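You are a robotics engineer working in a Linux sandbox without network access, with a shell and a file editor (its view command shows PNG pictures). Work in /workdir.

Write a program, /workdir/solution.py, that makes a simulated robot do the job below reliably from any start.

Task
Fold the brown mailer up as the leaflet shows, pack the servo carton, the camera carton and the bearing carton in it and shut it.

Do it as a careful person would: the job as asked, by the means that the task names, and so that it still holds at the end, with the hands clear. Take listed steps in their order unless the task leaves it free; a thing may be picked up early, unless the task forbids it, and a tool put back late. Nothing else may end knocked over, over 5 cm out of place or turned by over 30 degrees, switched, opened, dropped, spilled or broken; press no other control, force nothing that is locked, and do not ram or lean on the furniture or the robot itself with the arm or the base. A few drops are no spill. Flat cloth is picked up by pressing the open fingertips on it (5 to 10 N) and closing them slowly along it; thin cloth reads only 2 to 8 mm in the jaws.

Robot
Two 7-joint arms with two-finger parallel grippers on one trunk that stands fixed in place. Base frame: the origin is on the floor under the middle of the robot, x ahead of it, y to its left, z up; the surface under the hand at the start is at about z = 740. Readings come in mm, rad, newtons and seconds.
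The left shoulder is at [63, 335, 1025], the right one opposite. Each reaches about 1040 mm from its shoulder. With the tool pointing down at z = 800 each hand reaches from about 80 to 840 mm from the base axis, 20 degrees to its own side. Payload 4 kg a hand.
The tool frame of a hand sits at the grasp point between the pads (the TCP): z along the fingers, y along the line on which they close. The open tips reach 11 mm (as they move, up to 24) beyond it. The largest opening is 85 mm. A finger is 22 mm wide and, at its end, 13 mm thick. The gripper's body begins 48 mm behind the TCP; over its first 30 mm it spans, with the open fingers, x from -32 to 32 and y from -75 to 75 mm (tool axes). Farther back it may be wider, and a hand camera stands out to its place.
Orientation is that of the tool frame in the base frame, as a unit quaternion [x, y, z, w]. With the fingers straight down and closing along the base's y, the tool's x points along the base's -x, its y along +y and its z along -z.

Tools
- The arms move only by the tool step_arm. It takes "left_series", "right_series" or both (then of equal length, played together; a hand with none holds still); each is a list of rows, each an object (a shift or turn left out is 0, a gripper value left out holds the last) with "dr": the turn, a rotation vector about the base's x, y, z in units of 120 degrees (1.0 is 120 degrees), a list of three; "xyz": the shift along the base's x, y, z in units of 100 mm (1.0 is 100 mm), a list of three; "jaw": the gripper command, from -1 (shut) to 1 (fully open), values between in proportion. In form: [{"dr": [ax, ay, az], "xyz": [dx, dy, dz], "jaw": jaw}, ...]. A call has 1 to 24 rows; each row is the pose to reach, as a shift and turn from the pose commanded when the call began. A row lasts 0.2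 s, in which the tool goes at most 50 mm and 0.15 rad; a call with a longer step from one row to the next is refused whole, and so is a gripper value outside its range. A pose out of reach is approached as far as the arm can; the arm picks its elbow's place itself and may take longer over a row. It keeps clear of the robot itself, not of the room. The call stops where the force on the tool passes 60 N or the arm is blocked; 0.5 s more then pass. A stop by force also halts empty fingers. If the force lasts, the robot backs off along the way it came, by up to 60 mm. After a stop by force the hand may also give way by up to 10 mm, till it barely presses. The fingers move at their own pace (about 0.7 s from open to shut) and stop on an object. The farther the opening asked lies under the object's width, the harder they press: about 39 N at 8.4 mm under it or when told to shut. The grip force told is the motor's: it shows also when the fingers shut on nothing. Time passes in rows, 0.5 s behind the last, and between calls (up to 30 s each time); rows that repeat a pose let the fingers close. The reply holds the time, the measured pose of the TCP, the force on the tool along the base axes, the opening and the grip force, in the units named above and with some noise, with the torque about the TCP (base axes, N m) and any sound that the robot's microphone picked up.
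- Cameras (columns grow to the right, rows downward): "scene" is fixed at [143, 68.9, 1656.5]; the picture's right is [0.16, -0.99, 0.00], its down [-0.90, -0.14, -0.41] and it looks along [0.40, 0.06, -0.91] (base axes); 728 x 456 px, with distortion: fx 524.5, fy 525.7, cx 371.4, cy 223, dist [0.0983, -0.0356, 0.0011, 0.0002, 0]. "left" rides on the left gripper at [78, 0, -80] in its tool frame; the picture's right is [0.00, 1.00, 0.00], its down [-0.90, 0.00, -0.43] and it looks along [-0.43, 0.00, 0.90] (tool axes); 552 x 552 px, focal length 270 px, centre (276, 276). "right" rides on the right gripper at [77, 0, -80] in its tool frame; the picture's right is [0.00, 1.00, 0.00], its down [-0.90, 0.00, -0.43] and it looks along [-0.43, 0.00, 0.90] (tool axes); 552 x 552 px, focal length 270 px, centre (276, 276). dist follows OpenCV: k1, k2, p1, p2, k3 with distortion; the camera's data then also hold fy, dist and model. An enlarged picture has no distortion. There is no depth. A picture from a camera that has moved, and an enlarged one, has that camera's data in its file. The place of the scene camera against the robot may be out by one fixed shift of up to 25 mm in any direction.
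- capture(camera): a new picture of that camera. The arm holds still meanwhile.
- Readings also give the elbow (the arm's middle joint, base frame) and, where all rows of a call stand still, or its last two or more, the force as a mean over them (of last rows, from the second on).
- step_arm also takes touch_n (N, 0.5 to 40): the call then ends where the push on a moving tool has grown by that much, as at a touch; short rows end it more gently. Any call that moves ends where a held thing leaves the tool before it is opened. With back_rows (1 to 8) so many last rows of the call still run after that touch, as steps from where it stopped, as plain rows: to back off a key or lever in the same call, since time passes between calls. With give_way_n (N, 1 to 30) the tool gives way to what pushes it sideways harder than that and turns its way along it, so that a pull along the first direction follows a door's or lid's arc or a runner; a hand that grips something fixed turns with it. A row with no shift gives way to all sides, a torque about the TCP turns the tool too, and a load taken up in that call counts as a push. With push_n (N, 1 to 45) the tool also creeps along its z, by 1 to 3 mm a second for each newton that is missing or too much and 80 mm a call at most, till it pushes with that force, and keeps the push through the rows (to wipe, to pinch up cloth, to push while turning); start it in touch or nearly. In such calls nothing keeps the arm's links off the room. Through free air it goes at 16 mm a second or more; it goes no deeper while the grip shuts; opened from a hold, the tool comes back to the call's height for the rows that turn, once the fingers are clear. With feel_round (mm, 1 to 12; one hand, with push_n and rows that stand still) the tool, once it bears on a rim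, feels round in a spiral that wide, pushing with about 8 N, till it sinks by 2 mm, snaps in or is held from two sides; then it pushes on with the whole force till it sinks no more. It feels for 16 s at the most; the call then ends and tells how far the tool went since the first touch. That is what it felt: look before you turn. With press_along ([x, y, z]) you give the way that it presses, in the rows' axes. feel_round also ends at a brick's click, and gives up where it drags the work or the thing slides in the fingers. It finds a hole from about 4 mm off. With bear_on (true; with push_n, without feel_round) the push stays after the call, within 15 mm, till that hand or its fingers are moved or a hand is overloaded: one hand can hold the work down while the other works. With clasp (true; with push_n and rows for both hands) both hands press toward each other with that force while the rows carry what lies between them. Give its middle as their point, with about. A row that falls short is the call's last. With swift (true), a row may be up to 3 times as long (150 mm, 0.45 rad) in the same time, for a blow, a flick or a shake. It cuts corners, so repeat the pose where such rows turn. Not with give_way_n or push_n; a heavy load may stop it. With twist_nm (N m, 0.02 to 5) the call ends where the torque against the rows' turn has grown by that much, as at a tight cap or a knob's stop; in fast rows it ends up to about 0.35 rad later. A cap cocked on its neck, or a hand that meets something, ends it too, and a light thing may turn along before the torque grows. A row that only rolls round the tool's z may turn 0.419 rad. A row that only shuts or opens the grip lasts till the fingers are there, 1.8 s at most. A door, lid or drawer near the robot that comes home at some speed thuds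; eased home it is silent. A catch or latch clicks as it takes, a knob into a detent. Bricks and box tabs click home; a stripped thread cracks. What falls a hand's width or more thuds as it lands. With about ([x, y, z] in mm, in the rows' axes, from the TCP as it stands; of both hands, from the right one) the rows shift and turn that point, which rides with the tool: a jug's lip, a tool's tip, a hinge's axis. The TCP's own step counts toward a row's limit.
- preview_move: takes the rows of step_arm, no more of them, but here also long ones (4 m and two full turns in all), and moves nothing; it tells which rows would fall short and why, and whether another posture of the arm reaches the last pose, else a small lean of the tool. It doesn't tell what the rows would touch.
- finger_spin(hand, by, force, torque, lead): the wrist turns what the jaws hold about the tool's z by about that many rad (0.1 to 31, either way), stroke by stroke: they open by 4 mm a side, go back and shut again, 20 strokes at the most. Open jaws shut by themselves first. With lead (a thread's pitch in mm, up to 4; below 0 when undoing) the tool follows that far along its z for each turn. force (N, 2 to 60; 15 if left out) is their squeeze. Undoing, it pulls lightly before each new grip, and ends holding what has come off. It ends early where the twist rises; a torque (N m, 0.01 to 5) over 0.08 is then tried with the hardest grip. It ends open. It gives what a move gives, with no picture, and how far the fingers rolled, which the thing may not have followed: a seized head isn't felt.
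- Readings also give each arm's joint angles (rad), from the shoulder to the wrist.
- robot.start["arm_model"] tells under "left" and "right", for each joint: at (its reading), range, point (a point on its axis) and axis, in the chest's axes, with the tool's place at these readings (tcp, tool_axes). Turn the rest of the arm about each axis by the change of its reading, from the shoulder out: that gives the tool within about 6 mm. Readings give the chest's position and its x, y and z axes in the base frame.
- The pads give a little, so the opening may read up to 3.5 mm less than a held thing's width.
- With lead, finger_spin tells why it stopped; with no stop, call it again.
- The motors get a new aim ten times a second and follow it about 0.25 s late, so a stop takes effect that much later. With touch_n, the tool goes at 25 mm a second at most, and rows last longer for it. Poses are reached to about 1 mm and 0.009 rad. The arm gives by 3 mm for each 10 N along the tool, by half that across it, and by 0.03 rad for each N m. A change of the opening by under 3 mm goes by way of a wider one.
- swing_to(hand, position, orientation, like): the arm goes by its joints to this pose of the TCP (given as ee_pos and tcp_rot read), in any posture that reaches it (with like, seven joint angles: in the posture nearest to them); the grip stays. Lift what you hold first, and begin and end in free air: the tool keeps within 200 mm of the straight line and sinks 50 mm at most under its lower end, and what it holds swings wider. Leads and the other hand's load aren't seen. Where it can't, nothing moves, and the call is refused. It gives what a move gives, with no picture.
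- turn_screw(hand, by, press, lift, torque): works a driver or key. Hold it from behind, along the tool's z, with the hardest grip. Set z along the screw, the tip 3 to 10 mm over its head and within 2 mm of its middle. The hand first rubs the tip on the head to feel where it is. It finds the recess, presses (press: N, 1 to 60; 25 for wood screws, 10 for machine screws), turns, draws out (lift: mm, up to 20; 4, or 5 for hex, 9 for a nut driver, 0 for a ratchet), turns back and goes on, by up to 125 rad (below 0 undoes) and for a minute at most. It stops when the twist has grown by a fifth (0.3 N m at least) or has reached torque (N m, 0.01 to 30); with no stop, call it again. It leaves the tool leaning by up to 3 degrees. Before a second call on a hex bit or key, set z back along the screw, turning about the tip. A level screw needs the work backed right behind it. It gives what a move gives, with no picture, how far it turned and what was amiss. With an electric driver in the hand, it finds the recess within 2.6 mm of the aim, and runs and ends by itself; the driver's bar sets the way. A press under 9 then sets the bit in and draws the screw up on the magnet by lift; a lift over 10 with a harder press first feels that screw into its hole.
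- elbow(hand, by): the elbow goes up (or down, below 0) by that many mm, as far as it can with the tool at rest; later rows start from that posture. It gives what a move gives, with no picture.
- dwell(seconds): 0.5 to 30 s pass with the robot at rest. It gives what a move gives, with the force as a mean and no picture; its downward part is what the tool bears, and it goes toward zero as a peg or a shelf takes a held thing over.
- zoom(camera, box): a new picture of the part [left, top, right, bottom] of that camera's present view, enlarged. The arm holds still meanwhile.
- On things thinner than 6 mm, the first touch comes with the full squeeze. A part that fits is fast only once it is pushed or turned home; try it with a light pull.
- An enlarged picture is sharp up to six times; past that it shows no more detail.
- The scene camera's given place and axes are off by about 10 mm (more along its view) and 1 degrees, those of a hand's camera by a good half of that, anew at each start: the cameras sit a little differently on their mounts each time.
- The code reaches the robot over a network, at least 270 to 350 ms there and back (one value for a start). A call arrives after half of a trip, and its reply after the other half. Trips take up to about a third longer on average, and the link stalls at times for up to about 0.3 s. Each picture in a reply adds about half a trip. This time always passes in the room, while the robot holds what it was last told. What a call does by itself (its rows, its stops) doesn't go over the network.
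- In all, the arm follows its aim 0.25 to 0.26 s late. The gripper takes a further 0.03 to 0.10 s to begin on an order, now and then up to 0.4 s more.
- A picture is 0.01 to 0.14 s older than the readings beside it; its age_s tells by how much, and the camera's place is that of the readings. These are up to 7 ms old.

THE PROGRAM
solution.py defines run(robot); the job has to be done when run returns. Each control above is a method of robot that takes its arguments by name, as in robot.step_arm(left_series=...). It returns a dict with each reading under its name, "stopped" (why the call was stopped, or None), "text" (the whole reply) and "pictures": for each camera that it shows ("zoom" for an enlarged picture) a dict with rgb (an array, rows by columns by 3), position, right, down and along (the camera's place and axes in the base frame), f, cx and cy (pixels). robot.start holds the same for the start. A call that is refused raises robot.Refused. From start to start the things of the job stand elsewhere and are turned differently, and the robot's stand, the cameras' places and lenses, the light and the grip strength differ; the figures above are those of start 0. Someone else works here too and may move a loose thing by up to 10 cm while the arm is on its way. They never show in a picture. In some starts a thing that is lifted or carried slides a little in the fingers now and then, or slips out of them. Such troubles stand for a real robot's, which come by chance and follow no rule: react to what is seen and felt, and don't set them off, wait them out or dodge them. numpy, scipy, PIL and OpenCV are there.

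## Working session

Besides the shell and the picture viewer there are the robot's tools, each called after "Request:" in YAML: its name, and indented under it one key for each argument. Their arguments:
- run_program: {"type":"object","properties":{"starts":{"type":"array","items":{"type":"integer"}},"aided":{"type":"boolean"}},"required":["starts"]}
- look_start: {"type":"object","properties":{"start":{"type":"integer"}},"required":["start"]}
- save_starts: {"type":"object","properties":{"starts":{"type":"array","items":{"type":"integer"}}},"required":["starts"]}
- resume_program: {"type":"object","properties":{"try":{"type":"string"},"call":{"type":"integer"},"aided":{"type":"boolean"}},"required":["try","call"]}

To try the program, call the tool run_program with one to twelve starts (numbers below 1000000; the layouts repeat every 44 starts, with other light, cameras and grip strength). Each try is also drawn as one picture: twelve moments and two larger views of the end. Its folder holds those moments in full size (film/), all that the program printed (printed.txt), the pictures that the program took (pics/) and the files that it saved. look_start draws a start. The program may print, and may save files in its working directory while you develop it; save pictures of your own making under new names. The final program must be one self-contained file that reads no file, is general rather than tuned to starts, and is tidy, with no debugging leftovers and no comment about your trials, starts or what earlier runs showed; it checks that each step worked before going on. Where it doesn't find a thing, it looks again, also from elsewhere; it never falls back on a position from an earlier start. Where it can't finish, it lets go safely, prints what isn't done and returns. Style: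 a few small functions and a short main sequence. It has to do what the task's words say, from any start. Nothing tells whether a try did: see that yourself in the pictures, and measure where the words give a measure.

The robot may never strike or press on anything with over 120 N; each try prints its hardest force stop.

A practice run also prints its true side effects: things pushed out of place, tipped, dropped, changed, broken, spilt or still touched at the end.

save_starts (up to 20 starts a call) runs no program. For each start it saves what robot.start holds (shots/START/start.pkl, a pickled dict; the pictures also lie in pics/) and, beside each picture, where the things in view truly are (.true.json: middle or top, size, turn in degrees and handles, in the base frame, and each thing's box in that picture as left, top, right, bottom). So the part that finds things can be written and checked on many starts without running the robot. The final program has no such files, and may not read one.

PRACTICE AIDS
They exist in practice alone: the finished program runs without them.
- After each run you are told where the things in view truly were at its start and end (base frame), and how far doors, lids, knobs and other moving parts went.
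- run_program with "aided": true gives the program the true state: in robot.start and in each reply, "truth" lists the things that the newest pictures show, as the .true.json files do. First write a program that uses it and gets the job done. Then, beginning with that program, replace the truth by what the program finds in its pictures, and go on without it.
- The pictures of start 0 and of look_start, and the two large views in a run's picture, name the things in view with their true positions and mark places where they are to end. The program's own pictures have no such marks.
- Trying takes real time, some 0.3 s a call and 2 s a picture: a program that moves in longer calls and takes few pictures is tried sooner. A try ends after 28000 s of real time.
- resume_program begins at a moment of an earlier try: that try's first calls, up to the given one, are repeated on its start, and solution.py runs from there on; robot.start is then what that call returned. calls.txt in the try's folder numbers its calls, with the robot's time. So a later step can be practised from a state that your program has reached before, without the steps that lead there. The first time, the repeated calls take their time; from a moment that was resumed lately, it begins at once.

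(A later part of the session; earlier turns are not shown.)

```bash
cd /workdir; ls; ls dev; cat dev/mk; cat dev/base.py
```

```text
__pycache__
dev
pics
runs
shots
solution.py
start0
base.py
blank.png
e1.py
e2.py
e3.py
e4.py
e5.py
e6.py
e7.py
e8.py
e9.py
leaf.png
lib0.py
lib1.py
mk
p
rect.png
rect.py
s.png
sheet.py
sheet0.png
sheet1.png
sheet2.png
sheet3.png
steps.py
summ.py
util.py
#!/bin/bash
cd /workdir; cat dev/base.py dev/steps.py dev/$1.py > solution.py; python3 -m py_compile solution.py; date
import numpy as np
from scipy.spatial.transform import Rotation as Rot
np.set_printoptions(precision=1, suppress=True, linewidth=200)
TABLE = 740.0
SIDE = {'left': 1, 'right': -1}
OTHER = {'left': 'right', 'right': 'left'}
def vec(*v): return np.array(v, float)
def sin(a): return np.sin(np.radians(a))
def cos(a): return np.cos(np.radians(a))
def turn(v): return Rot.from_rotvec(np.radians(v)).as_matrix()
def attitude(lx, ly, az):
    return turn([-ly, lx, 0]) @ turn([0, 0, az]) @ np.diag([1., -1, -1])
def tip_len(opening): return np.interp(opening, [0, 21, 43, 64, 85], [24.1, 24.1, 22, 17.9, 11.2])
def pose(x, y, z, lx=0, ly=0, az=180, gap=0): return vec(x, y, z, lx, ly, az, gap)
class Hand:
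    """poses: tip x,y,z (z above table), lean x, lean y, camera azimuth, opening"""
    def __init__(s, rig, name):
        s.rig, s.name, s.side = rig, name, SIDE[name]
        s.gap = 85.
        s.sync()
    def read(s, key): return s.rig.last[s.name + '_' + key]
    def tcp(s): return vec(*s.read('ee_pos')), Rot.from_quat(s.read('tcp_rot')).as_matrix()
    def wrap(s, az): return s.side * ((s.side * az + 225) % 360 - 225)
    def measured(s):
        p, R = s.tcp(); up = -R[:, 2]
        lean = up[:2] / max(np.hypot(*up[:2]), 1e-9) * np.degrees(np.arctan2(np.hypot(*up[:2]), up[2]))
        x = turn([-lean[1], lean[0], 0]).T @ R[:, 0]
        tip = p + R[:, 2] * tip_len(s.gap) - vec(0, 0, TABLE)
        return vec(*tip, *lean, s.wrap(np.degrees(np.arctan2(x[1], x[0]))), s.gap)
    def sync(s): s.aim = s.measured()
    def force(s): return vec(*(s.rig.last.get(s.name + '_mean force') or s.read('wrist_force')))
    def frame(s, q):
        R = attitude(*q[3:6]); return q[:3] + vec(0, 0, TABLE) - R[:, 2] * tip_len(q[6]), R
    def move(s, *way, mm=45, rest=0, sync=True, **opt):
        if sync and np.linalg.norm(s.force()) < 2.5: s.sync()
        rows, a = [], s.aim
        for b in way:
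            b = b.copy(); b[5] = s.wrap(b[5]); d = b - a
            n = int(max(np.linalg.norm(s.frame(b)[0]-s.frame(a)[0]) / mm, (np.hypot(*d[3:5]) + abs(d[5])) / 8)) + 1
            rows += [a + d * k / n for k in range(1, n + 1)]; a = b
        rows += [a] * rest
        for i in range(0, len(rows), 24):
            p0, R0 = s.frame(s.aim); series = []
            for q in rows[i:i + 24]:
                p, R = s.frame(q)
                series.append({'xyz': list((p - p0) / 100), 'jaw': float(np.clip(q[6] / 42.5 - 1, -1, 1)),
                               'dr': list(Rot.from_matrix(R @ R0.T).as_rotvec(degrees=True) / 120)})
            r = s.rig.call('step_arm', **{s.name + '_series': series}, **opt)
            s.aim, s.gap = q, q[6]
            if r['stopped']:
                s.sync()
                if 'as was asked' not in r['stopped'] and 'held thing' not in r['stopped']: print('STOP', s.name, r['stopped'][:150])
                return True
        e = s.measured() - s.aim
        if np.linalg.norm(s.force()) < 2.5 and 'push_n' not in opt and (np.linalg.norm(e[:3]) > 4 or abs(e[3:6]).max() > 3): print('SHORT', s.name, s.aim, e)
        return False
    def by(s, dx=0, dy=0, dz=0, **opt):
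        if opt.get('sync', True) and np.linalg.norm(s.force()) < 2.5: s.sync()
        return s.move(s.aim + vec(dx, dy, dz, 0, 0, 0, 0), **opt)
    def travel(s, q, z=None, **opt):
        s.sync(); z = max(s.aim[2], q[2]) if z is None else z
        a, b = s.aim.copy(), q.copy(); a[2] = max(a[2], z); b[2] = max(z, b[2])
        return s.move(a, b, q, **opt)
class Box:
    def __init__(s, x, y, yaw): s.x, s.y, s.yaw = x, y, yaw
    def dir(s, x, y): return vec(x * cos(s.yaw) - y * sin(s.yaw), x * sin(s.yaw) + y * cos(s.yaw))
    def at(s, x, y, z, lx=0, ly=0, az=180, gap=0):
        return vec(*(s.dir(x, y) + (s.x, s.y)), z, *s.dir(lx, ly), az + s.yaw, gap)
    def local(s, q):
        b = Box(0, 0, -s.yaw); return vec(*b.dir(q[0] - s.x, q[1] - s.y), q[2], *b.dir(*q[3:5]), q[5] - s.yaw, q[6])
class Rig:
    def __init__(s, robot):
        s.robot, s.last, s.truth, s.n = robot, robot.start, {}, 0
        s.note(robot.start)
        s.left, s.right = Hand(s, 'left'), Hand(s, 'right')
        for h in (s.left, s.right):
            h.gap = h.read('opening') if h.read('grip_force') < 5 else 0; h.sync()
    def note(s, r):
        for t in r.get('truth') or []: s.truth[t['name']] = t
    def call(s, name, **kw):
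        r = getattr(s.robot, name)(**kw); s.note(r); s.n += 1
        if 'left_ee_pos' in r: s.last = r
        for l in r['text'].split('\n'):
            if 'sound' in l or 'click' in l or 'thud' in l: print('HEARD', s.n, l[:120])
        return r
    def box(s):
        m = s.truth['brown mailer']; return Box(m['centre'][0], m['centre'][1], (m['yaw'] + 90 + 180) % 360 - 180)
    def show(s, tag, h=None, keys=''):
        short = lambda n: ''.join(w[0] for w in n.split()[2:]).upper()
        cur = s.last.get('truth') or []
        a = ' '.join(sorted('%s %.0f' % (short(t['name']), t['now']) for t in cur if 'now' in t and (short(t['name']) in keys.split() if keys else abs(t['now']) > 2)))
        m = [t for t in cur if t['name'] == 'brown mailer']; B = s.box()
        print('#%d %s' % (s.n, tag), '|', a, '|', ('box %.0f %.0f %.0f %.0f t%s' % (*m[0]['centre'], B.yaw, m[0]['tilt'])) if m else '', *((B.local(h.measured())[:3], 'F', h.force()) if h else ()))
    def peek(s, cam='scene', P=None, half=70):
        c = s.robot.start['pictures']['scene'] if cam == 'scene' and 'scene' in s.robot.start['pictures'] else s.call('capture', camera=cam)['pictures'][cam]
        B = s.box(); P = B.at(*(P or (20, 0, 40)))[:3] + vec(0, 0, TABLE)
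        d = P - c['position']; z = d @ c['along']
        u = c['cx'] + c['f'] * (d @ c['right']) / z; v = c['cy'] + c['f'] * (d @ c['down']) / z
        H, W = c['rgb'].shape[:2]; u = np.clip(u, half, W - half); v = np.clip(v, half, H - half)
        return s.call('zoom', camera=cam, box=[int(u - half), int(v - half), int(u + half), int(v + half)])
```

```bash
cd /workdir; cat dev/steps.py; cat dev/e7.py; cat dev/e8.py; ls runs | tail -10
```

```text
DOWN = [0, 0, -1]
def shift(x=0, y=0, z=0): return vec(x, y, z, 0, 0, 0, 0)
def anchor(h):
    p, R = h.frame(h.aim)
    try: h.rig.call('swing_to', hand=h.name, position=list(p), orientation=list(Rot.from_matrix(R).as_quat()), like=list(h.read('joint angles')))
    except h.rig.robot.Refused: print('no anchor')
def press(h, q, force=28, z=90):
    """fingertips down on the card"""
    lean = np.hypot(*q[3:5]); q = q.copy(); q[2] = 2 + 11 * sin(lean) + 8
    h.travel(q, z)
    h.by(dz=-8, mm=4)
    h.move(h.aim, rest=6, sync=False, push_n=force, press_along=DOWN, bear_on=True)
def let_go(h, z=90):
    h.move(h.aim + shift(z=25), sync=False); h.sync()
    q = h.aim.copy(); q[2] = z
    if h.move(q): h.move(q)
    anchor(h)
def stand_by(h, z=150):
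    h.travel(pose(330, 150 + h.side * 270, z, az=180), z)
def lift_edge(g, h, B, out, hinge, length, along, az, top=60, force=14):
    """out: unit (x, y) from the hinge to the free edge"""
    out = vec(*out); side = vec(-out[1], out[0]) * along; d = B.dir(*out)
    q0 = B.at(*(out * (hinge + length + 11) + side), 0, 0, 0, az)
    def arc(a, f): return q0 + shift(*(-d * (length * (1 - cos(a)) + f * cos(a))), (length - .3 * f) * sin(a) - .7)
    h.travel(arc(0, -7) + shift(z=6), 90)
    h.move(arc(0, -7), mm=2, rest=2)
    push = 7
    for _ in range(3):
        h.move(arc(0, push), mm=4, rest=3, sync=False); f = h.force()[:2] @ d; g.show('pre %.0f' % push, h)
        if f > force - 2: break
        push += min(force - f, 7) / 1.2
    h.move(*[arc(a, push) for a in np.arange(3, top + 1, 3)], sync=False); g.show('lift', h)
    h.move(arc(top, -5), arc(top - 30, -25), sync=False); h.sync()
def sweep_way(B, out, hinge, length, along, az, lean, overlap, angles):
    out = vec(*out); side = vec(-out[1], out[0]) * along; way = []
    for a in angles:
        r = length - overlap
        u = r * cos(a) + sin(a) + overlap * max(cos(a + lean), 0) / cos(lean); z = 1 + r * sin(a) - cos(a)
        way.append(B.at(*(out * (hinge + u + 11 * cos(lean)) + side), z - 11 * sin(lean), *(out * lean), az))
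    return way
def fold_front(g, h, B, y, top=152):
    K='FW LFE RFE'
    W=lambda *a: sweep_way(B,(-1,0),51,61,-y,180,0,15,a)
    h.travel(W(22)[0]+shift(*B.dir(-8,0)),60)
    h.move(*W(*range(24,143,6)),rest=2); g.show('138',h,K)
    h.move(*W(144,top),sync=False); g.call('dwell',seconds=15); g.show(top,h,K)
    h.move(*W(140,125,110,95,80,70),sync=False); h.by(dz=60); g.show('rel',h,K)
def carry(g, h, B, T, y, az):
    h.travel(B.at(-53,y,42,0,0,az,45),100)
    h.move(B.at(-53,y,42,0,0,az,0),rest=3); g.show('pinch',h,'FW')
    h.move(B.at(-53,y,50,0,0,az,0),T.at(-53,y,50,0,0,az,0),T.at(-53,y,42,0,0,az,0),mm=20,sync=False); g.show('carried',h,'FW')
    h.move(T.at(-53,y,42,0,0,az,30),rest=2); h.by(dz=50)
def raise_back(g, h, B, y=-20):
    K='L BW TF LBE RBE FW'
    h.travel(B.at(238, y, 11, 0, 0, 90, 60), 100)
    h.move(B.at(211.4, y, 28, 0, 0, 90, 60), mm=5)
    h.move(B.at(211.4, y, 28, 0, 0, 90, 0), rest=3, sync=False); g.show('pinch', h, K)
    def P(a, gap=0):
        lean = -np.clip((a - 85) / 2.2, 0, 26); r = 160.2 + np.interp(a, [0, 10, 45], [0, 2, 0])
        return B.at(51 + r * cos(a) + 27 * sin(lean), y, 1 + r * sin(a) + 27 * cos(lean), lean, 0, 90, gap)
    h.move(*[P(a) for a in [3,6,9,12,16,*range(20,143,7),144,149]], sync=False); g.call('dwell',seconds=20); g.show('arc', h, K)
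    h.move(*[P(a) for a in range(132,84,-7)], sync=False)
    h.move(P(86, 60), rest=2); h.by(dz=45); g.show('rel', h, K)
def fold_ear(g, h, B, sx, wall=82, top=155, rho=30):
    sy = h.side; K = 'FW BW L ' + ('L' if sy > 0 else 'R') + ('BE' if sx > 0 else 'FE')
    def P(a, back=0):
        inward = vec(-sx * sin(wall), 0, cos(wall))
        c = vec(sx * (51 + 22 * cos(wall)), sy * 84.6, 1 + 22 * sin(wall)) + rho * (cos(a) * vec(0, sy, 0) + sin(a) * inward)
        c += (1 + back) * (sin(a) * vec(0, sy, 0) - cos(a) * inward)
        c += vec(sx * 11 * np.clip(3 * cos(a), -1, 1), sy * 8, 0)
        return B.at(c[0], c[1], 17, 0, sy * 45, 180)
    q = P(0, 18); far = q + shift(*B.dir(0, sy * 50), 30)
    h.travel(far, 110); h.move(q)
    h.move(*[P(b) for b in np.linspace(0, top, 20)], sync=False); g.call('dwell', seconds=8); g.show('ear', h, K)
    h.move(*[P(b) for b in np.linspace(top, 90, 5)], P(90, 35), sync=False); g.show('rel', h, K)
    h.by(*B.dir(0, sy * 40), 50)
def angle(g, name): return g.truth['brown mailer ' + name]['now']
def walls(g):
    L,R=g.left,g.right; B=g.box()
    R.move(pose(350,-150,250))
    press(L,B.at(30,20,0,0,0,0,70)); B=g.box()
    lift_edge(g,R,B,(-1,0),51,61,30,180); g.show('holder',L)
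    if angle(g,'front wall')<15: return
    let_go(L,40)
    press(L,B.at(0,180,0,0,0,90,65),z=40); g.show('hold',L)
    fold_front(g,R,g.box(),-45)
    let_go(L); stand_by(L)
    carry(g,R,g.box(),Box(415,150,0),-35,-90)
    B=g.box()
    press(R,B.at(5,-10,0,0,0,180,70)); g.show('hold',R)
    B=g.box(); L.travel(B.at(260,130,100))
    lift_edge(g,L,B,(1,0),211.4,54.6,10,180); g.show('holder',R)
    if 0.05<angle(g,'tuck flap')<15: return
    L.by(dz=60); L.move(B.at(200,200,100))
    let_go(R)
    press(R,B.at(0,-180,0,0,-15,-90,65)); g.show('hold',R)
    raise_back(g,L,g.box())
    L.travel(B.at(0,260,200,0,20),240)
    let_go(R)
    return True
def hold_base(g, o):
    press(o,g.box().at(-3,55*o.side,0,0,0,90*o.side,12),z=100); g.show('hold',o)
def ears(g, h):
    fold_ear(g,h,g.box(),1)
    fold_ear(g,h,g.box(),-1)
def unclamp(g, h):
    q=h.aim.copy(); q[6]=30; h.move(q,rest=2,sync=False); h.by(*g.box().dir(0,h.side*10),70); g.show('rel',h,side_keys(h))
def square(g, h):
    s=h.side; B=g.box(); K='FW BW L'
    P=lambda x,y,z: B.at(x,s*y,z,0,s*45,180)
    h.travel(P(-88,72,40),90); h.move(P(-61,72,40),mm=6,rest=1); g.show('front',h,K)
    h.move(P(-88,72,40),P(-88,170,70),P(125,190,110),P(125,112,110)); g.show('behind',h,K)
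    h.move(P(54,112,110),mm=10,rest=1); g.show('back',h,K)
    h.move(P(100,112,110),P(100,190,110),mm=15); g.show('rel',h,K)
def side_keys(h): return ' '.join(['FW BW']+[h.name[0].upper()+k for k in ('OW','WT','IW','FE','BE')])
def raise_side(g, h):
    s=h.side; K=side_keys(h)
    lift_edge(g,h,g.box(),(0,s),150.5,61.5,24*s,90*s); g.show('lifted',h,K)
    B=g.box()
    def P(a,gap=0):
        m=(a+90)/2
        return B.at(-10,s*(87.2+60.6*cos(a)+5.4*cos(m)),1+60.6*sin(a)+5.4*sin(m)+28,0,0,180,gap)
    h.travel(B.at(-10,s*181,11,0,0,180,70),60)
    h.move(P(0,70),mm=5); h.move(P(0),rest=3,sync=False); g.show('pinch',h,K)
    h.move(*[P(a) for a in range(5,91,5)],rest=2,sync=False); g.show('up',h,K)
    h.move(P(75),P(60),P(60,50),rest=2,sync=False); h.by(dz=55); g.show('rel',h,K)
def roll_side(g, h, again=False):
    s=h.side; K=side_keys(h); B=g.box()
    def fork(u,z,lean,gap):
        return B.at(-8,s*(87.2+u+gap/2*cos(lean)),z-gap/2*sin(lean),0,s*lean,180,gap)
    def push(a): return fork(101*cos(a)+10,1+101*sin(a)-8,40,0)
    def roll(a):
        lean=np.interp(a,[60,90,135,170],[40,30,15,0]); back=np.interp(a,[40,60],[11.3,0])
        u=-5.4*sin(a/2)-35*sin(a)+cos(a)+back*cos(lean); z=61.6+5.4*cos(a/2)+35*cos(a)+sin(a)-back*sin(lean)
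        return fork(u,z,lean,np.interp(a,[20,80],[0,1])*(1.5-u)/cos(lean) if a>20 else 0)
    if again:
        h.travel(roll(90)+shift(*B.dir(0,s*50),10),130); h.move(roll(90)+shift(*B.dir(0,s*20),5),roll(90),mm=6,rest=1); g.show('fork',h,K)
    else:
        h.travel(fork(135,50,40,0),150)
        h.move(*[push(a) for a in range(35,91,5)],rest=1); g.show('push',h,K)
    a0=90 if again else 0
    for a in (135,165,180) if again else (45,90,135,165,180):
        h.move(*[roll(b) for b in np.linspace(a0,a,7)[1:]],rest=2,sync=False); g.show('roll %d'%a,h,K); a0=a
    q=roll(180); q[6]=0
    h.move(q,rest=4,sync=False); g.show('squeeze',h,K); print(h.read('opening'),h.read('grip_force'))
def run(robot):
    g=Rig(robot); L,R=g.left,g.right
    if not walls(g): return
    hold_base(g,R); ears(g,L); let_go(R,100); stand_by(R)
    hold_base(g,L); ears(g,R); square(g,R)
    raise_side(g,R)
    roll_side(g,R); K=side_keys(R)
    R.by(dz=-10,sync=False,mm=2,rest=2); g.show('down',R,K); print(R.read('opening'),R.read('grip_force'))
    q=R.aim.copy(); q[6]=25; R.move(q,rest=2,sync=False); R.by(dz=70); g.show('rel',R,K)
    g.peek('right')
def run(robot):
    g=Rig(robot); L,R=g.left,g.right; K=side_keys(R)
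    let_go(L,40); press(L,g.box().at(-3,55,0,0,0,90,12),z=40)
    roll_side(g,R,True); B=g.box(); s=-1
    P=lambda x,z,l,gap: B.at(x,s*(88.2-gap/2),z,l,0,180,gap)
    R.move(P(-8,28,0,16),rest=2,sync=False); g.show('loose',R,K)
    R.move(P(24,38,-45,16),rest=2,sync=False); g.show('tilt',R,K)
    R.move(P(24,38,-45,12),rest=2,sync=False)
    for z in (30,26,23,20,17,14,11):
        R.move(P(24,z,-45,12),rest=2,mm=2,sync=False); g.show('z %d'%z,R,K)
        if R.force()[2]>16: break
    R.move(P(24,z,-45,8),rest=3,sync=False); g.show('sq',R,K)
    R.move(P(24,z,-45,0)+shift(*B.dir(0,3.7)),rest=3,sync=False); g.show('sq',R,K)
    R.move(P(24,z,-45,14),rest=3,sync=False); g.show('op',R,K)
    R.move(P(24,40,-45,20),P(-8,90,0,30),sync=False); g.show('rel',R,K)
    g.peek('right',(0,-84,50),90)
029_start21
030_start21
031_start21
032_start21
033_start21
034_start21
035_start21
036_start21
037_start21
038_start21
```

```bash
cd /workdir; cat runs/038_start21/printed.txt; ls runs/038_start21 runs/038_start21/film; cat dev/sheet.py; cat dev/util.py
```

```text
#8 fork | BW 82 FW 88 RFE 89 RIW 73 ROW 88 RWT 30 | box 417 144 741 0 t0 [ -8.2 -68.   53.9] F [ 0.5 -0.8 -0.5]
#9 roll 135 | BW 82 FW 87 RFE 89 RIW 97 ROW 89 RWT 38 | box 417 144 741 0 t0 [ -7.8 -71.6  34.6] F [ 0.5 -1.   1.4]
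#10 roll 165 | BW 82 FW 87 RFE 90 RIW 120 ROW 90 RWT 44 | box 417 144 741 0 t0 [ -7.  -79.4  28.8] F [-0.8 -2.1  2.2]
#11 roll 180 | BW 82 FW 87 RFE 90 RIW 123 ROW 90 RWT 56 | box 417 144 741 0 t0 [ -6.9 -83.8  26.5] F [ 1.4 -2.2  2. ]
#12 squeeze | BW 82 FW 88 RFE 90 RIW 123 ROW 90 RWT 57 | box 417 144 741 0 t0 [ -6.9 -83.8  26.5] F [ 1.6 -2.4  1.9]
7.9 23.9
#13 loose | BW 82 FW 88 RFE 90 RIW 119 ROW 90 RWT 47 | box 417 144 741 0 t0 [ -7.5 -79.8  27. ] F [ 0.3 -1.4  0.4]
#14 tilt | BW 82 FW 87 RFE 90 RIW 121 ROW 90 RWT 44 | box 418 144 741 0 t0 [ 23.4 -80.1  37.7] F [-0.6 -0.7  0. ]
#16 z 30 | BW 82 FW 87 RFE 90 RIW 124 ROW 90 RWT 48 | box 418 144 741 0 t0 [ 24.2 -81.8  35.2] F [-1.8  1.2  1.6]
#17 z 26 | BW 82 FW 87 RFE 90 RIW 124 ROW 90 RWT 51 | box 418 144 741 0 t0 [ 23.1 -82.8  26.4] F [-0.4  1.4  0.8]
#18 z 23 | BW 82 FW 87 RFE 90 RIW 123 ROW 90 RWT 52 | box 418 144 741 0 t0 [ 23.  -82.7  23.5] F [0.5 0.8 1.4]
#19 z 20 | BW 82 FW 87 RFE 90 RIW 118 ROW 90 RWT 57 | box 418 144 741 0 t0 [ 22.8 -82.5  22.8] F [-0.2  1.5  6.8]
#20 z 17 | BW 82 FW 87 RFE 90 RIW 104 ROW 90 RWT 72 | box 418 144 741 0 t0 [ 22.6 -82.2  21. ] F [-2.6  0.3 11.5]
#21 z 14 | BW 82 FW 87 RFE 89 RIW 103 ROW 90 RWT 72 | box 418 144 741 0 t0 [ 22.6 -82.4  20.5] F [-2.1  0.1 17.1]
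#22 sq | BW 82 FW 87 RFE 89 RIW 107 ROW 90 RWT 71 | box 418 144 741 0 t0 [ 22.6 -83.7  20.5] F [-1.   5.7 17.5]
#23 sq | BW 82 FW 87 RFE 90 RIW 107 ROW 90 RWT 73 | box 418 144 741 0 t0 [ 22.6 -84.6  20.4] F [-2.2  2.  16.5]
#24 op | BW 82 FW 87 RFE 90 RIW 98 ROW 90 RWT 82 | box 418 144 741 0 t0 [ 23.  -83.7  19.7] F [-3.3 -3.4 14.1]
HEARD 25 heard: click
#25 rel | BW 83 FW 87 RFE 89 RIW 98 ROW 90 RWT 81 | box 418 144 741 0 t0 [ -9.6 -73.6  90.3] F [-0.3 -0.4  0.4]
runs/038_start21:
calls.txt
film
film.png
pics
printed.txt
solution.py

runs/038_start21/film:
00_414s.png
01_414s.png
02_438s.png
03_438s.png
04_438s.png
05_438s.png
06_462s.png
07_462s.png
08_462s.png
09_462s.png
10_467s.png
11_467s.png
import sys,glob
from PIL import Image,ImageDraw
run=sorted(glob.glob('runs/*'))[-1] if sys.argv[1]=='last' else glob.glob('runs/'+sys.argv[1]+'*')[0]
pat=sys.argv[2] if len(sys.argv)>2 else 'zoom'
cols=int(sys.argv[3]) if len(sys.argv)>3 else 3
sz=int(sys.argv[4]) if len(sys.argv)>4 else 450
f=[p for p in sorted(glob.glob(run+'/pics/*.png')) if any(q in p.split('/')[-1] for q in pat.split(',')) and not p.split('/')[-1].startswith('000')]
if len(sys.argv)>5: f=eval('f['+sys.argv[5]+']')
W=Image.new('RGB',(sz*cols,sz*((len(f)+cols-1)//cols)))
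for i,p in enumerate(f):
    im=Image.open(p); im.thumbnail((sz,sz)); ImageDraw.Draw(im).text((3,3),p.split('/')[-1][:-4],fill=(255,255,0)); W.paste(im,((i%cols)*sz,(i//cols)*sz))
W.save('dev/s.png'); print(run,len(f))
import json,glob,numpy as np,cv2
from PIL import Image
def load(path):
    c=json.load(open(path.replace('.png','.json')))
    for k in ('position','right','down','along'): c[k]=np.array(c[k])
    c['rgb']=np.array(Image.open(path).convert('RGB'))
    return c
def proj(c,P):
    d=np.asarray(P,float)-c['position']; z=d@c['along']
    x=(d@c['right'])/z; y=(d@c['down'])/z
    if 'dist' in c:
        k1,k2,p1,p2,k3=c['dist']; r2=x*x+y*y; g=1+k1*r2+k2*r2**2+k3*r2**3
        x,y=x*g+2*p1*x*y+p2*(r2+2*x*x), y*g+p1*(r2+2*y*y)+2*p2*x*y
    return np.stack([c['cx']+c['f']*x, c['cy']+c.get('fy',c['f'])*y],-1)
def rectify(c,o,a,xr,yr,s,z=742):
    xs=np.arange(xr[1],xr[0],-1/s); ys=np.arange(yr[1],yr[0],-1/s)
    X,Y=np.meshgrid(xs,ys,indexing='ij')
    ca,sa=np.cos(a),np.sin(a)
    P=np.stack([o[0]+ca*X-sa*Y,o[1]+sa*X+ca*Y,np.full_like(X,z)],-1)
    uv=(proj(c,P)-.5).astype(np.float32)
    return cv2.remap(c['rgb'],uv[...,0],uv[...,1],cv2.INTER_CUBIC)
```

View /workdir/dev/leaf.png

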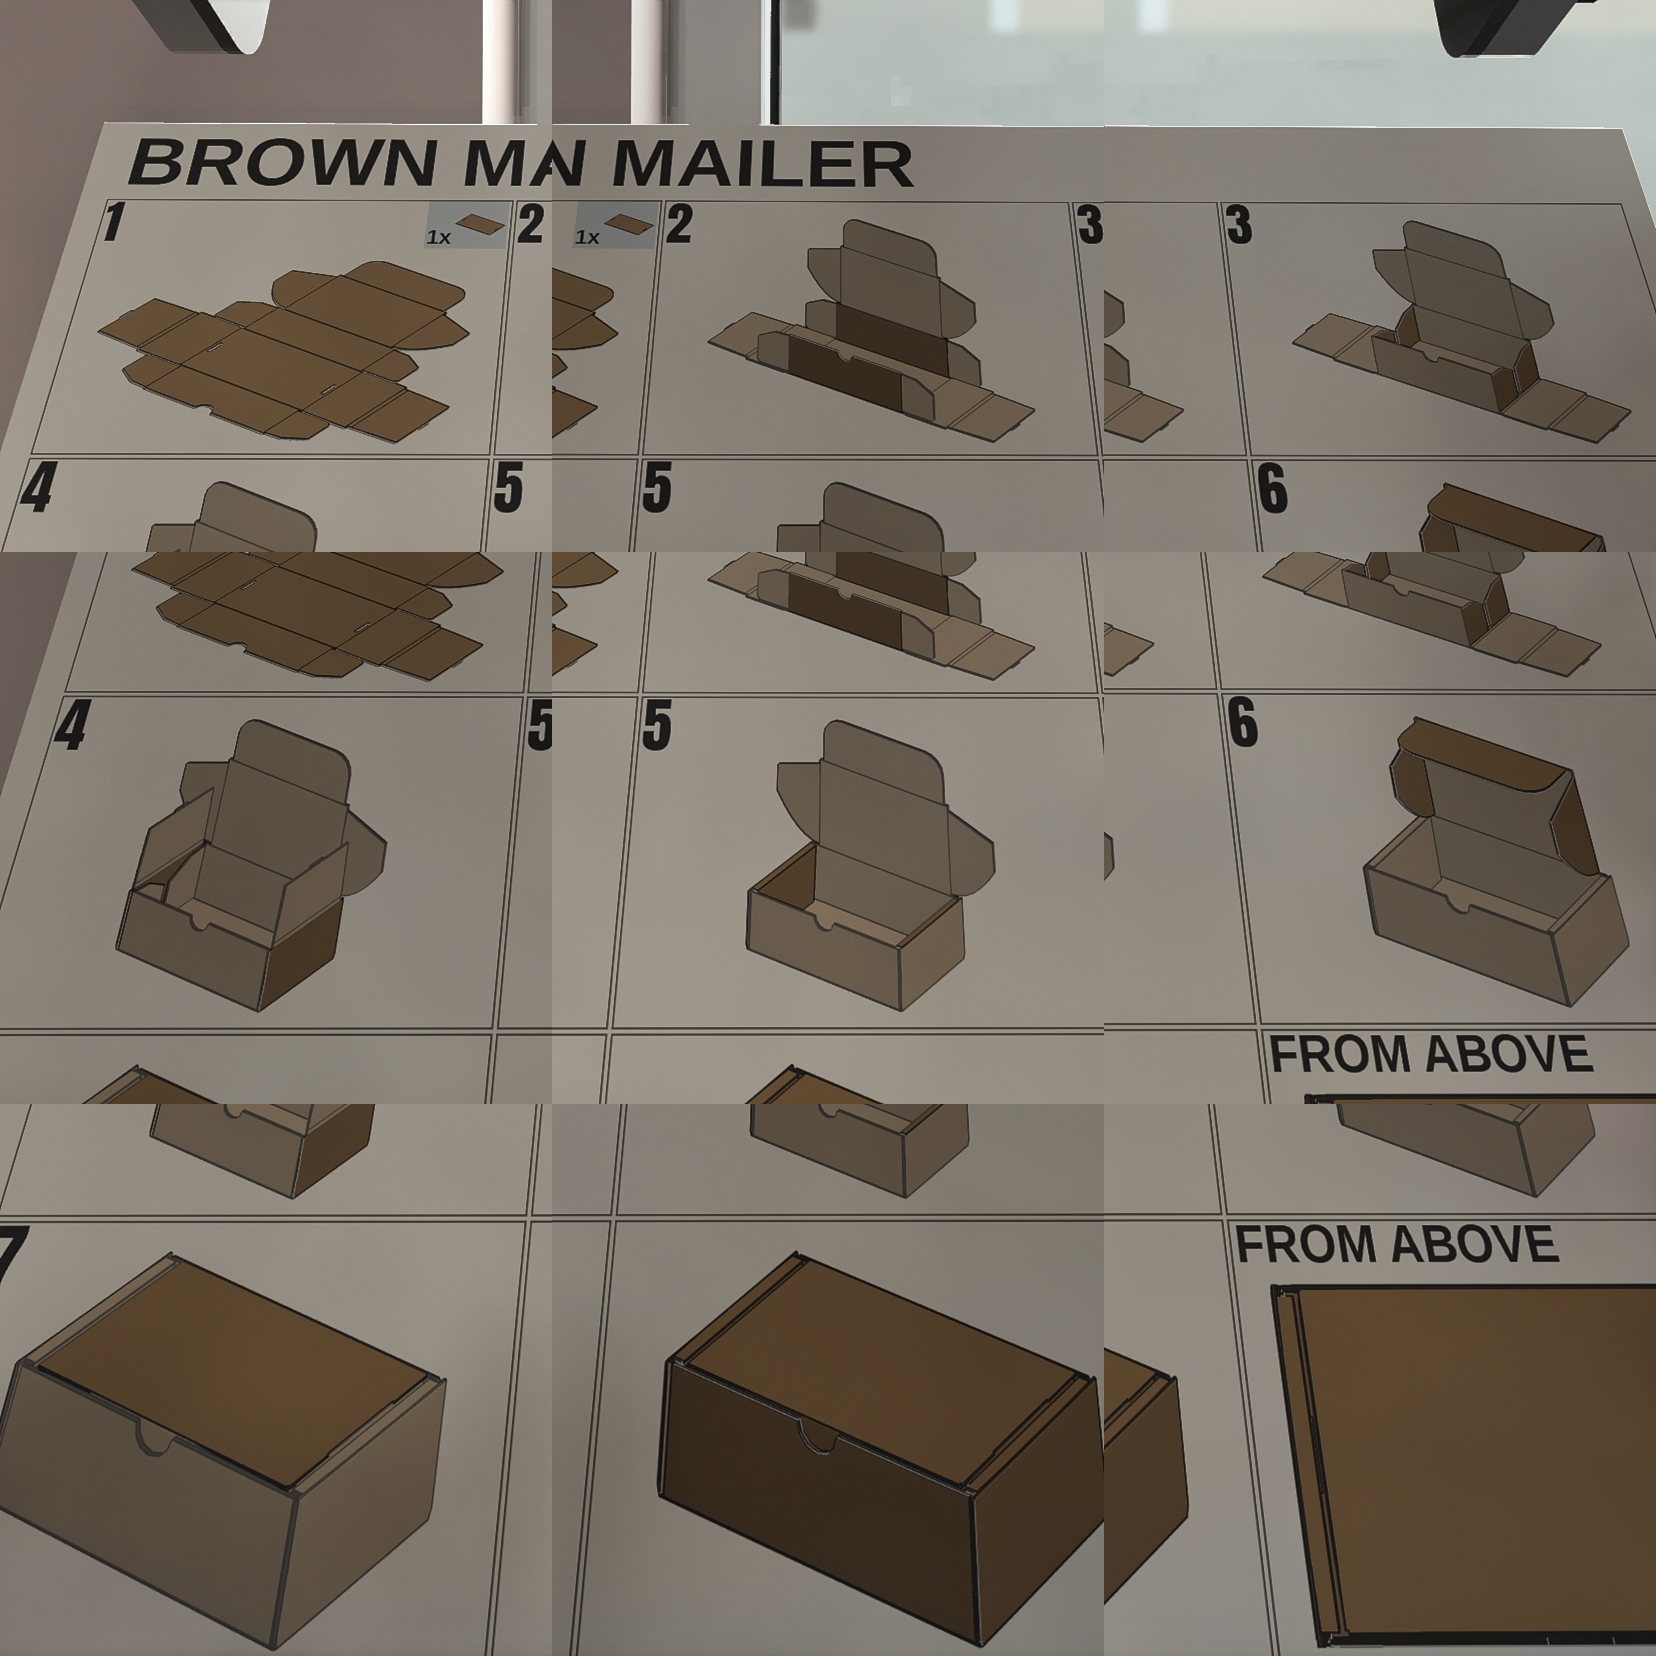

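```bash
cd /workdir; cat runs/034_start21/printed.txt | cut -c1-170 | tail -52; tail -4 runs/038_start21/calls.txt
```

```text
#8 pre 7 |  | box 457 126 741 -1 t0 [-123.1  -26.7   -0.2] F [-8.7  0.3  6. ]
#9 pre 11 |  | box 459 126 741 -1 t0 [-122.6  -27.1    0.1] F [-10.7  -0.1   6.5]
#10 pre 14 |  | box 460 126 741 -1 t0 [-123.3  -27.     0. ] F [-13.8  -2.1   7.8]
#11 lift | FW 55 | box 463 125 741 0 t0 [-97.8 -25.3  49.6] F [-7.6 -2.4  7.1]
#12 holder | FW 24 | box 463 125 741 0 t0 [29.2 19.9  0.8] F [ 1.8  1.9 26.2]
#18 hold | FW 24 | box 461 125 741 0 t0 [  2.4 180.2   1.5] F [-3.1  0.  24. ]
#20 138 | FW 135 LFE 0 RFE 0 | box 465 126 741 1 t0 [-32.8 -45.8  32.6] F [-1.   0.3  2.5]
#22 152 | FW 146 LFE -18 RFE -18 | box 465 126 741 1 t0 [-27.  -45.8  25.4] F [-3.2 -1.   6.7]
#24 rel | FW 87 LFE -6 RFE -6 | box 465 126 741 1 t0 [-88.9 -45.1 103.7] F [0.2 0.2 0.2]
#32 pinch | FW 90 | box 464 126 741 1 t0 [-51.5 -34.7  42.6] F [ 0.1  0.2 -0.1]
#33 carried | FW 90 | box 413 150 741 0 t0 [-51.1 -34.8  42.7] F [ 0.2 -0.3  0.3]
#39 hold | FW 87 LFE -6 RFE -6 | box 413 150 741 0 t0 [ 5.7 -8.8  1.2] F [-4.6 -5.3 22.7]
#43 pre 7 | FW 87 LFE -6 RFE -6 | box 413 150 741 0 t0 [277.    9.9   1.9] F [11.1 -0.9 -0. ]
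#44 pre 9 | FW 87 LFE -6 RFE -6 | box 413 150 741 0 t0 [276.7  11.    2.4] F [13.2 -0.6  0.4]
#45 lift | FW 87 LFE -6 RFE -6 TF 64 | box 412 151 741 1 t0 [248.1   4.8  45.4] F [3.4 0.3 0.8]
#46 holder | FW 87 LFE -6 RFE -6 TF 29 | box 412 151 741 1 t0 [ 5.9 -8.6  1.3] F [-5.  -4.7 26.2]
#55 hold | FW 87 RFE -6 | box 413 151 741 1 t0 [  -2.5 -180.5    3.7] F [-2.9 -3.1 23.1]
#59 pinch | BW -0 L 0 LBE 0 RBE 0 TF 90 | box 412 151 741 1 t0 [211.8 -19.4  29.7] F [1.3 0.1 2.5]
#62 arc | FW 87 L 14 RBE -6 TF -39 | box 412 151 742 1 t0 [-97.5 -18.3 109.2] F [-1.5  1.8  2.5]
#65 rel | BW 82 FW 87 L 4 RBE -1 TF 1 | box 413 151 741 1 t0 [ 62.8 -19.7 232.6] F [ 0.7 -0.4 -1.1]
#73 hold | BW 81 FW 87 L 4 LFE -6 RFE -6 | box 414 151 741 1 t0 [ -1.2 -52.    1.8] F [-3.7 -5.6 23.3]
#77 ear | BW 73 FW 87 LBE 146 | box 414 152 741 1 t0 [29.5 65.7 17.2] F [-0.3  0.5  0.3]
#78 rel | BW 73 FW 87 LBE 87 | box 414 152 741 1 t0 [ 24.9 127.8  17. ] F [ 0.4  0.  -0.1]
#83 ear | BW 73 FW 79 LFE 153 | box 414 152 741 1 t0 [-30.6  66.1  16.8] F [0.4 0.7 0.4]
#84 rel | BW 73 FW 79 LFE 91 | box 414 152 741 1 t0 [-25.2 129.7  17.5] F [-0.5 -0.4 -0.2]
SHORT right [410.5  97.   28.1  -0.1   0.1 -88.9  12. ] [ -0.4  -0.4 -18.3   0.1  -0.1  -0.2   0. ]
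#94 hold | BW 73 FW 79 L 3 LBE 87 LFE 91 RFE -6 | box 414 152 741 1 t0 [-1.9 55.7  2.3] F [-4.5  2.4 24.6]
#98 ear | BW 74 FW 79 RBE 148 | box 414 151 741 1 t0 [ 29.4 -65.4  17.2] F [-0.3 -0.5  0.2]
#99 rel | BW 74 FW 79 RBE 88 | box 414 151 741 1 t0 [  24.4 -127.4   16. ] F [1.1 0.1 0.2]
#104 ear | BW 74 FW 79 RFE 147 | box 415 151 741 1 t0 [-29.4 -66.3  19. ] F [ 0.6 -0.5  0.2]
#105 rel | BW 74 FW 78 RFE 87 | box 415 151 741 0 t0 [ -23.7 -128.3   18.7] F [ 0.2 -1.2 -0.5]
#108 front | BW 74 FW 92 | box 415 151 741 0 t0 [-61.5 -73.7  39.5] F [-0.8 -0.8 -0.6]
#109 behind | BW 74 FW 88 L 3 | box 415 151 741 0 t0 [ 125.1 -110.4  110.4] F [-0.3  1.1  0. ]
#110 back | BW 87 FW 88 L 2 | box 415 151 741 0 t0 [  54.  -112.8  109.7] F [ 2.2 -0.2  1.3]
#111 rel | BW 82 FW 88 L 2 | box 415 151 741 0 t0 [  99.8 -190.7  110.3] F [-0.5  0.1 -0.1]
#115 pre 7 | BW 82 FW 88 LBE 87 LFE 91 | box 415 151 741 0 t0 [ -24.1 -223.2   -0.2] F [ -0.3 -12.8   5. ]
#116 lift | BW 82 FW 88 LBE 87 LFE 91 RFE 87 RIW 58 RWT 6 | box 415 151 741 0 t0 [ -24.2 -191.1   53.3] F [-3.5 -5.   7.6]
#117 lifted | BW 82 FW 88 RIW 25 RWT -0 | box 415 151 741 0 t0 [ -24.4 -235.7   34.3] F [-1.3 -0.3 -0.5]
#121 pinch | BW 82 FW 88 RBE 88 RFE 87 RIW 71 ROW 7 RWT 12 | box 416 151 741 0 t0 [ -10.5 -152.5   33.3] F [ 0.1 -2.2  0.4]
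#122 up | BW 82 FW 88 RBE 89 RFE 89 RIW 3 ROW 88 RWT -3 | box 416 151 743 0 t2 [ -9.9 -87.3  94.7] F [-1.  -0.8 -6.2]
#124 rel | BW 82 FW 88 RIW 24 RWT 1 | box 416 151 741 0 t0 [  -9.7 -118.2  142.9] F [ 0.9  0.4 -0.5]
#126 push | BW 82 FW 87 RBE 88 RFE 88 RIW 32 ROW 76 RWT 3 | box 416 151 741 0 t0 [ -7.8 -97.4  94.8] F [ 0.  -0.6  0.1]
#127 roll 45 | BW 82 FW 87 RBE 89 RFE 89 RIW 44 ROW 88 RWT 6 | box 416 151 741 0 t0 [ -7.8 -71.7  84.1] F [ 0.  -0.1  0.6]
#128 roll 90 | BW 79 FW 80 RBE 120 RFE 123 RIW 61 ROW 96 RWT 21 | box 416 151 741 0 t0 [ -7.2 -67.8  57.8] F [-0.6 -4.   3.4]
#129 roll 135 | BW 78 FW 79 RBE 89 RFE 89 RIW 112 ROW 90 RWT 21 | box 416 151 741 0 t0 [ -7.2 -72.4  36.7] F [ 0.1 -0.1  1.8]
#130 roll 165 | BW 78 FW 79 RBE 90 RFE 90 RIW 126 ROW 90 RWT 35 | box 416 151 741 0 t0 [ -7.6 -79.2  29.7] F [-0.6 -0.5  3.2]
#131 roll 180 | BW 78 FW 79 RBE 90 RFE 90 RIW 124 ROW 90 RWT 55 | box 416 151 741 0 t0 [ -7.7 -84.8  27.6] F [1.7 1.2 3. ]
#132 squeeze | BW 79 FW 79 RBE 90 RFE 90 RIW 124 ROW 90 RWT 56 | box 416 151 741 0 t0 [ -7.8 -84.8  27.6] F [1.7 1.  2.6]
7.4 22.6
#133 down | BW 79 FW 79 RBE 90 RFE 90 RIW 122 ROW 90 RWT 57 | box 416 151 741 0 t0 [ -7.7 -84.8  27.4] F [-0.9 -3.5 19.9]
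7.4 22.6
#135 rel | BW 79 FW 80 RBE 87 RFE 87 RIW 72 ROW 51 RWT 30 | box 416 151 741 0 t0 [ -8.3 -85.9  85.8] F [-0.4 -0.3 -0.7]
159 462.3 s step_arm
160 465.3 s step_arm
161 465.7 s capture
162 466.3 s zoom
```

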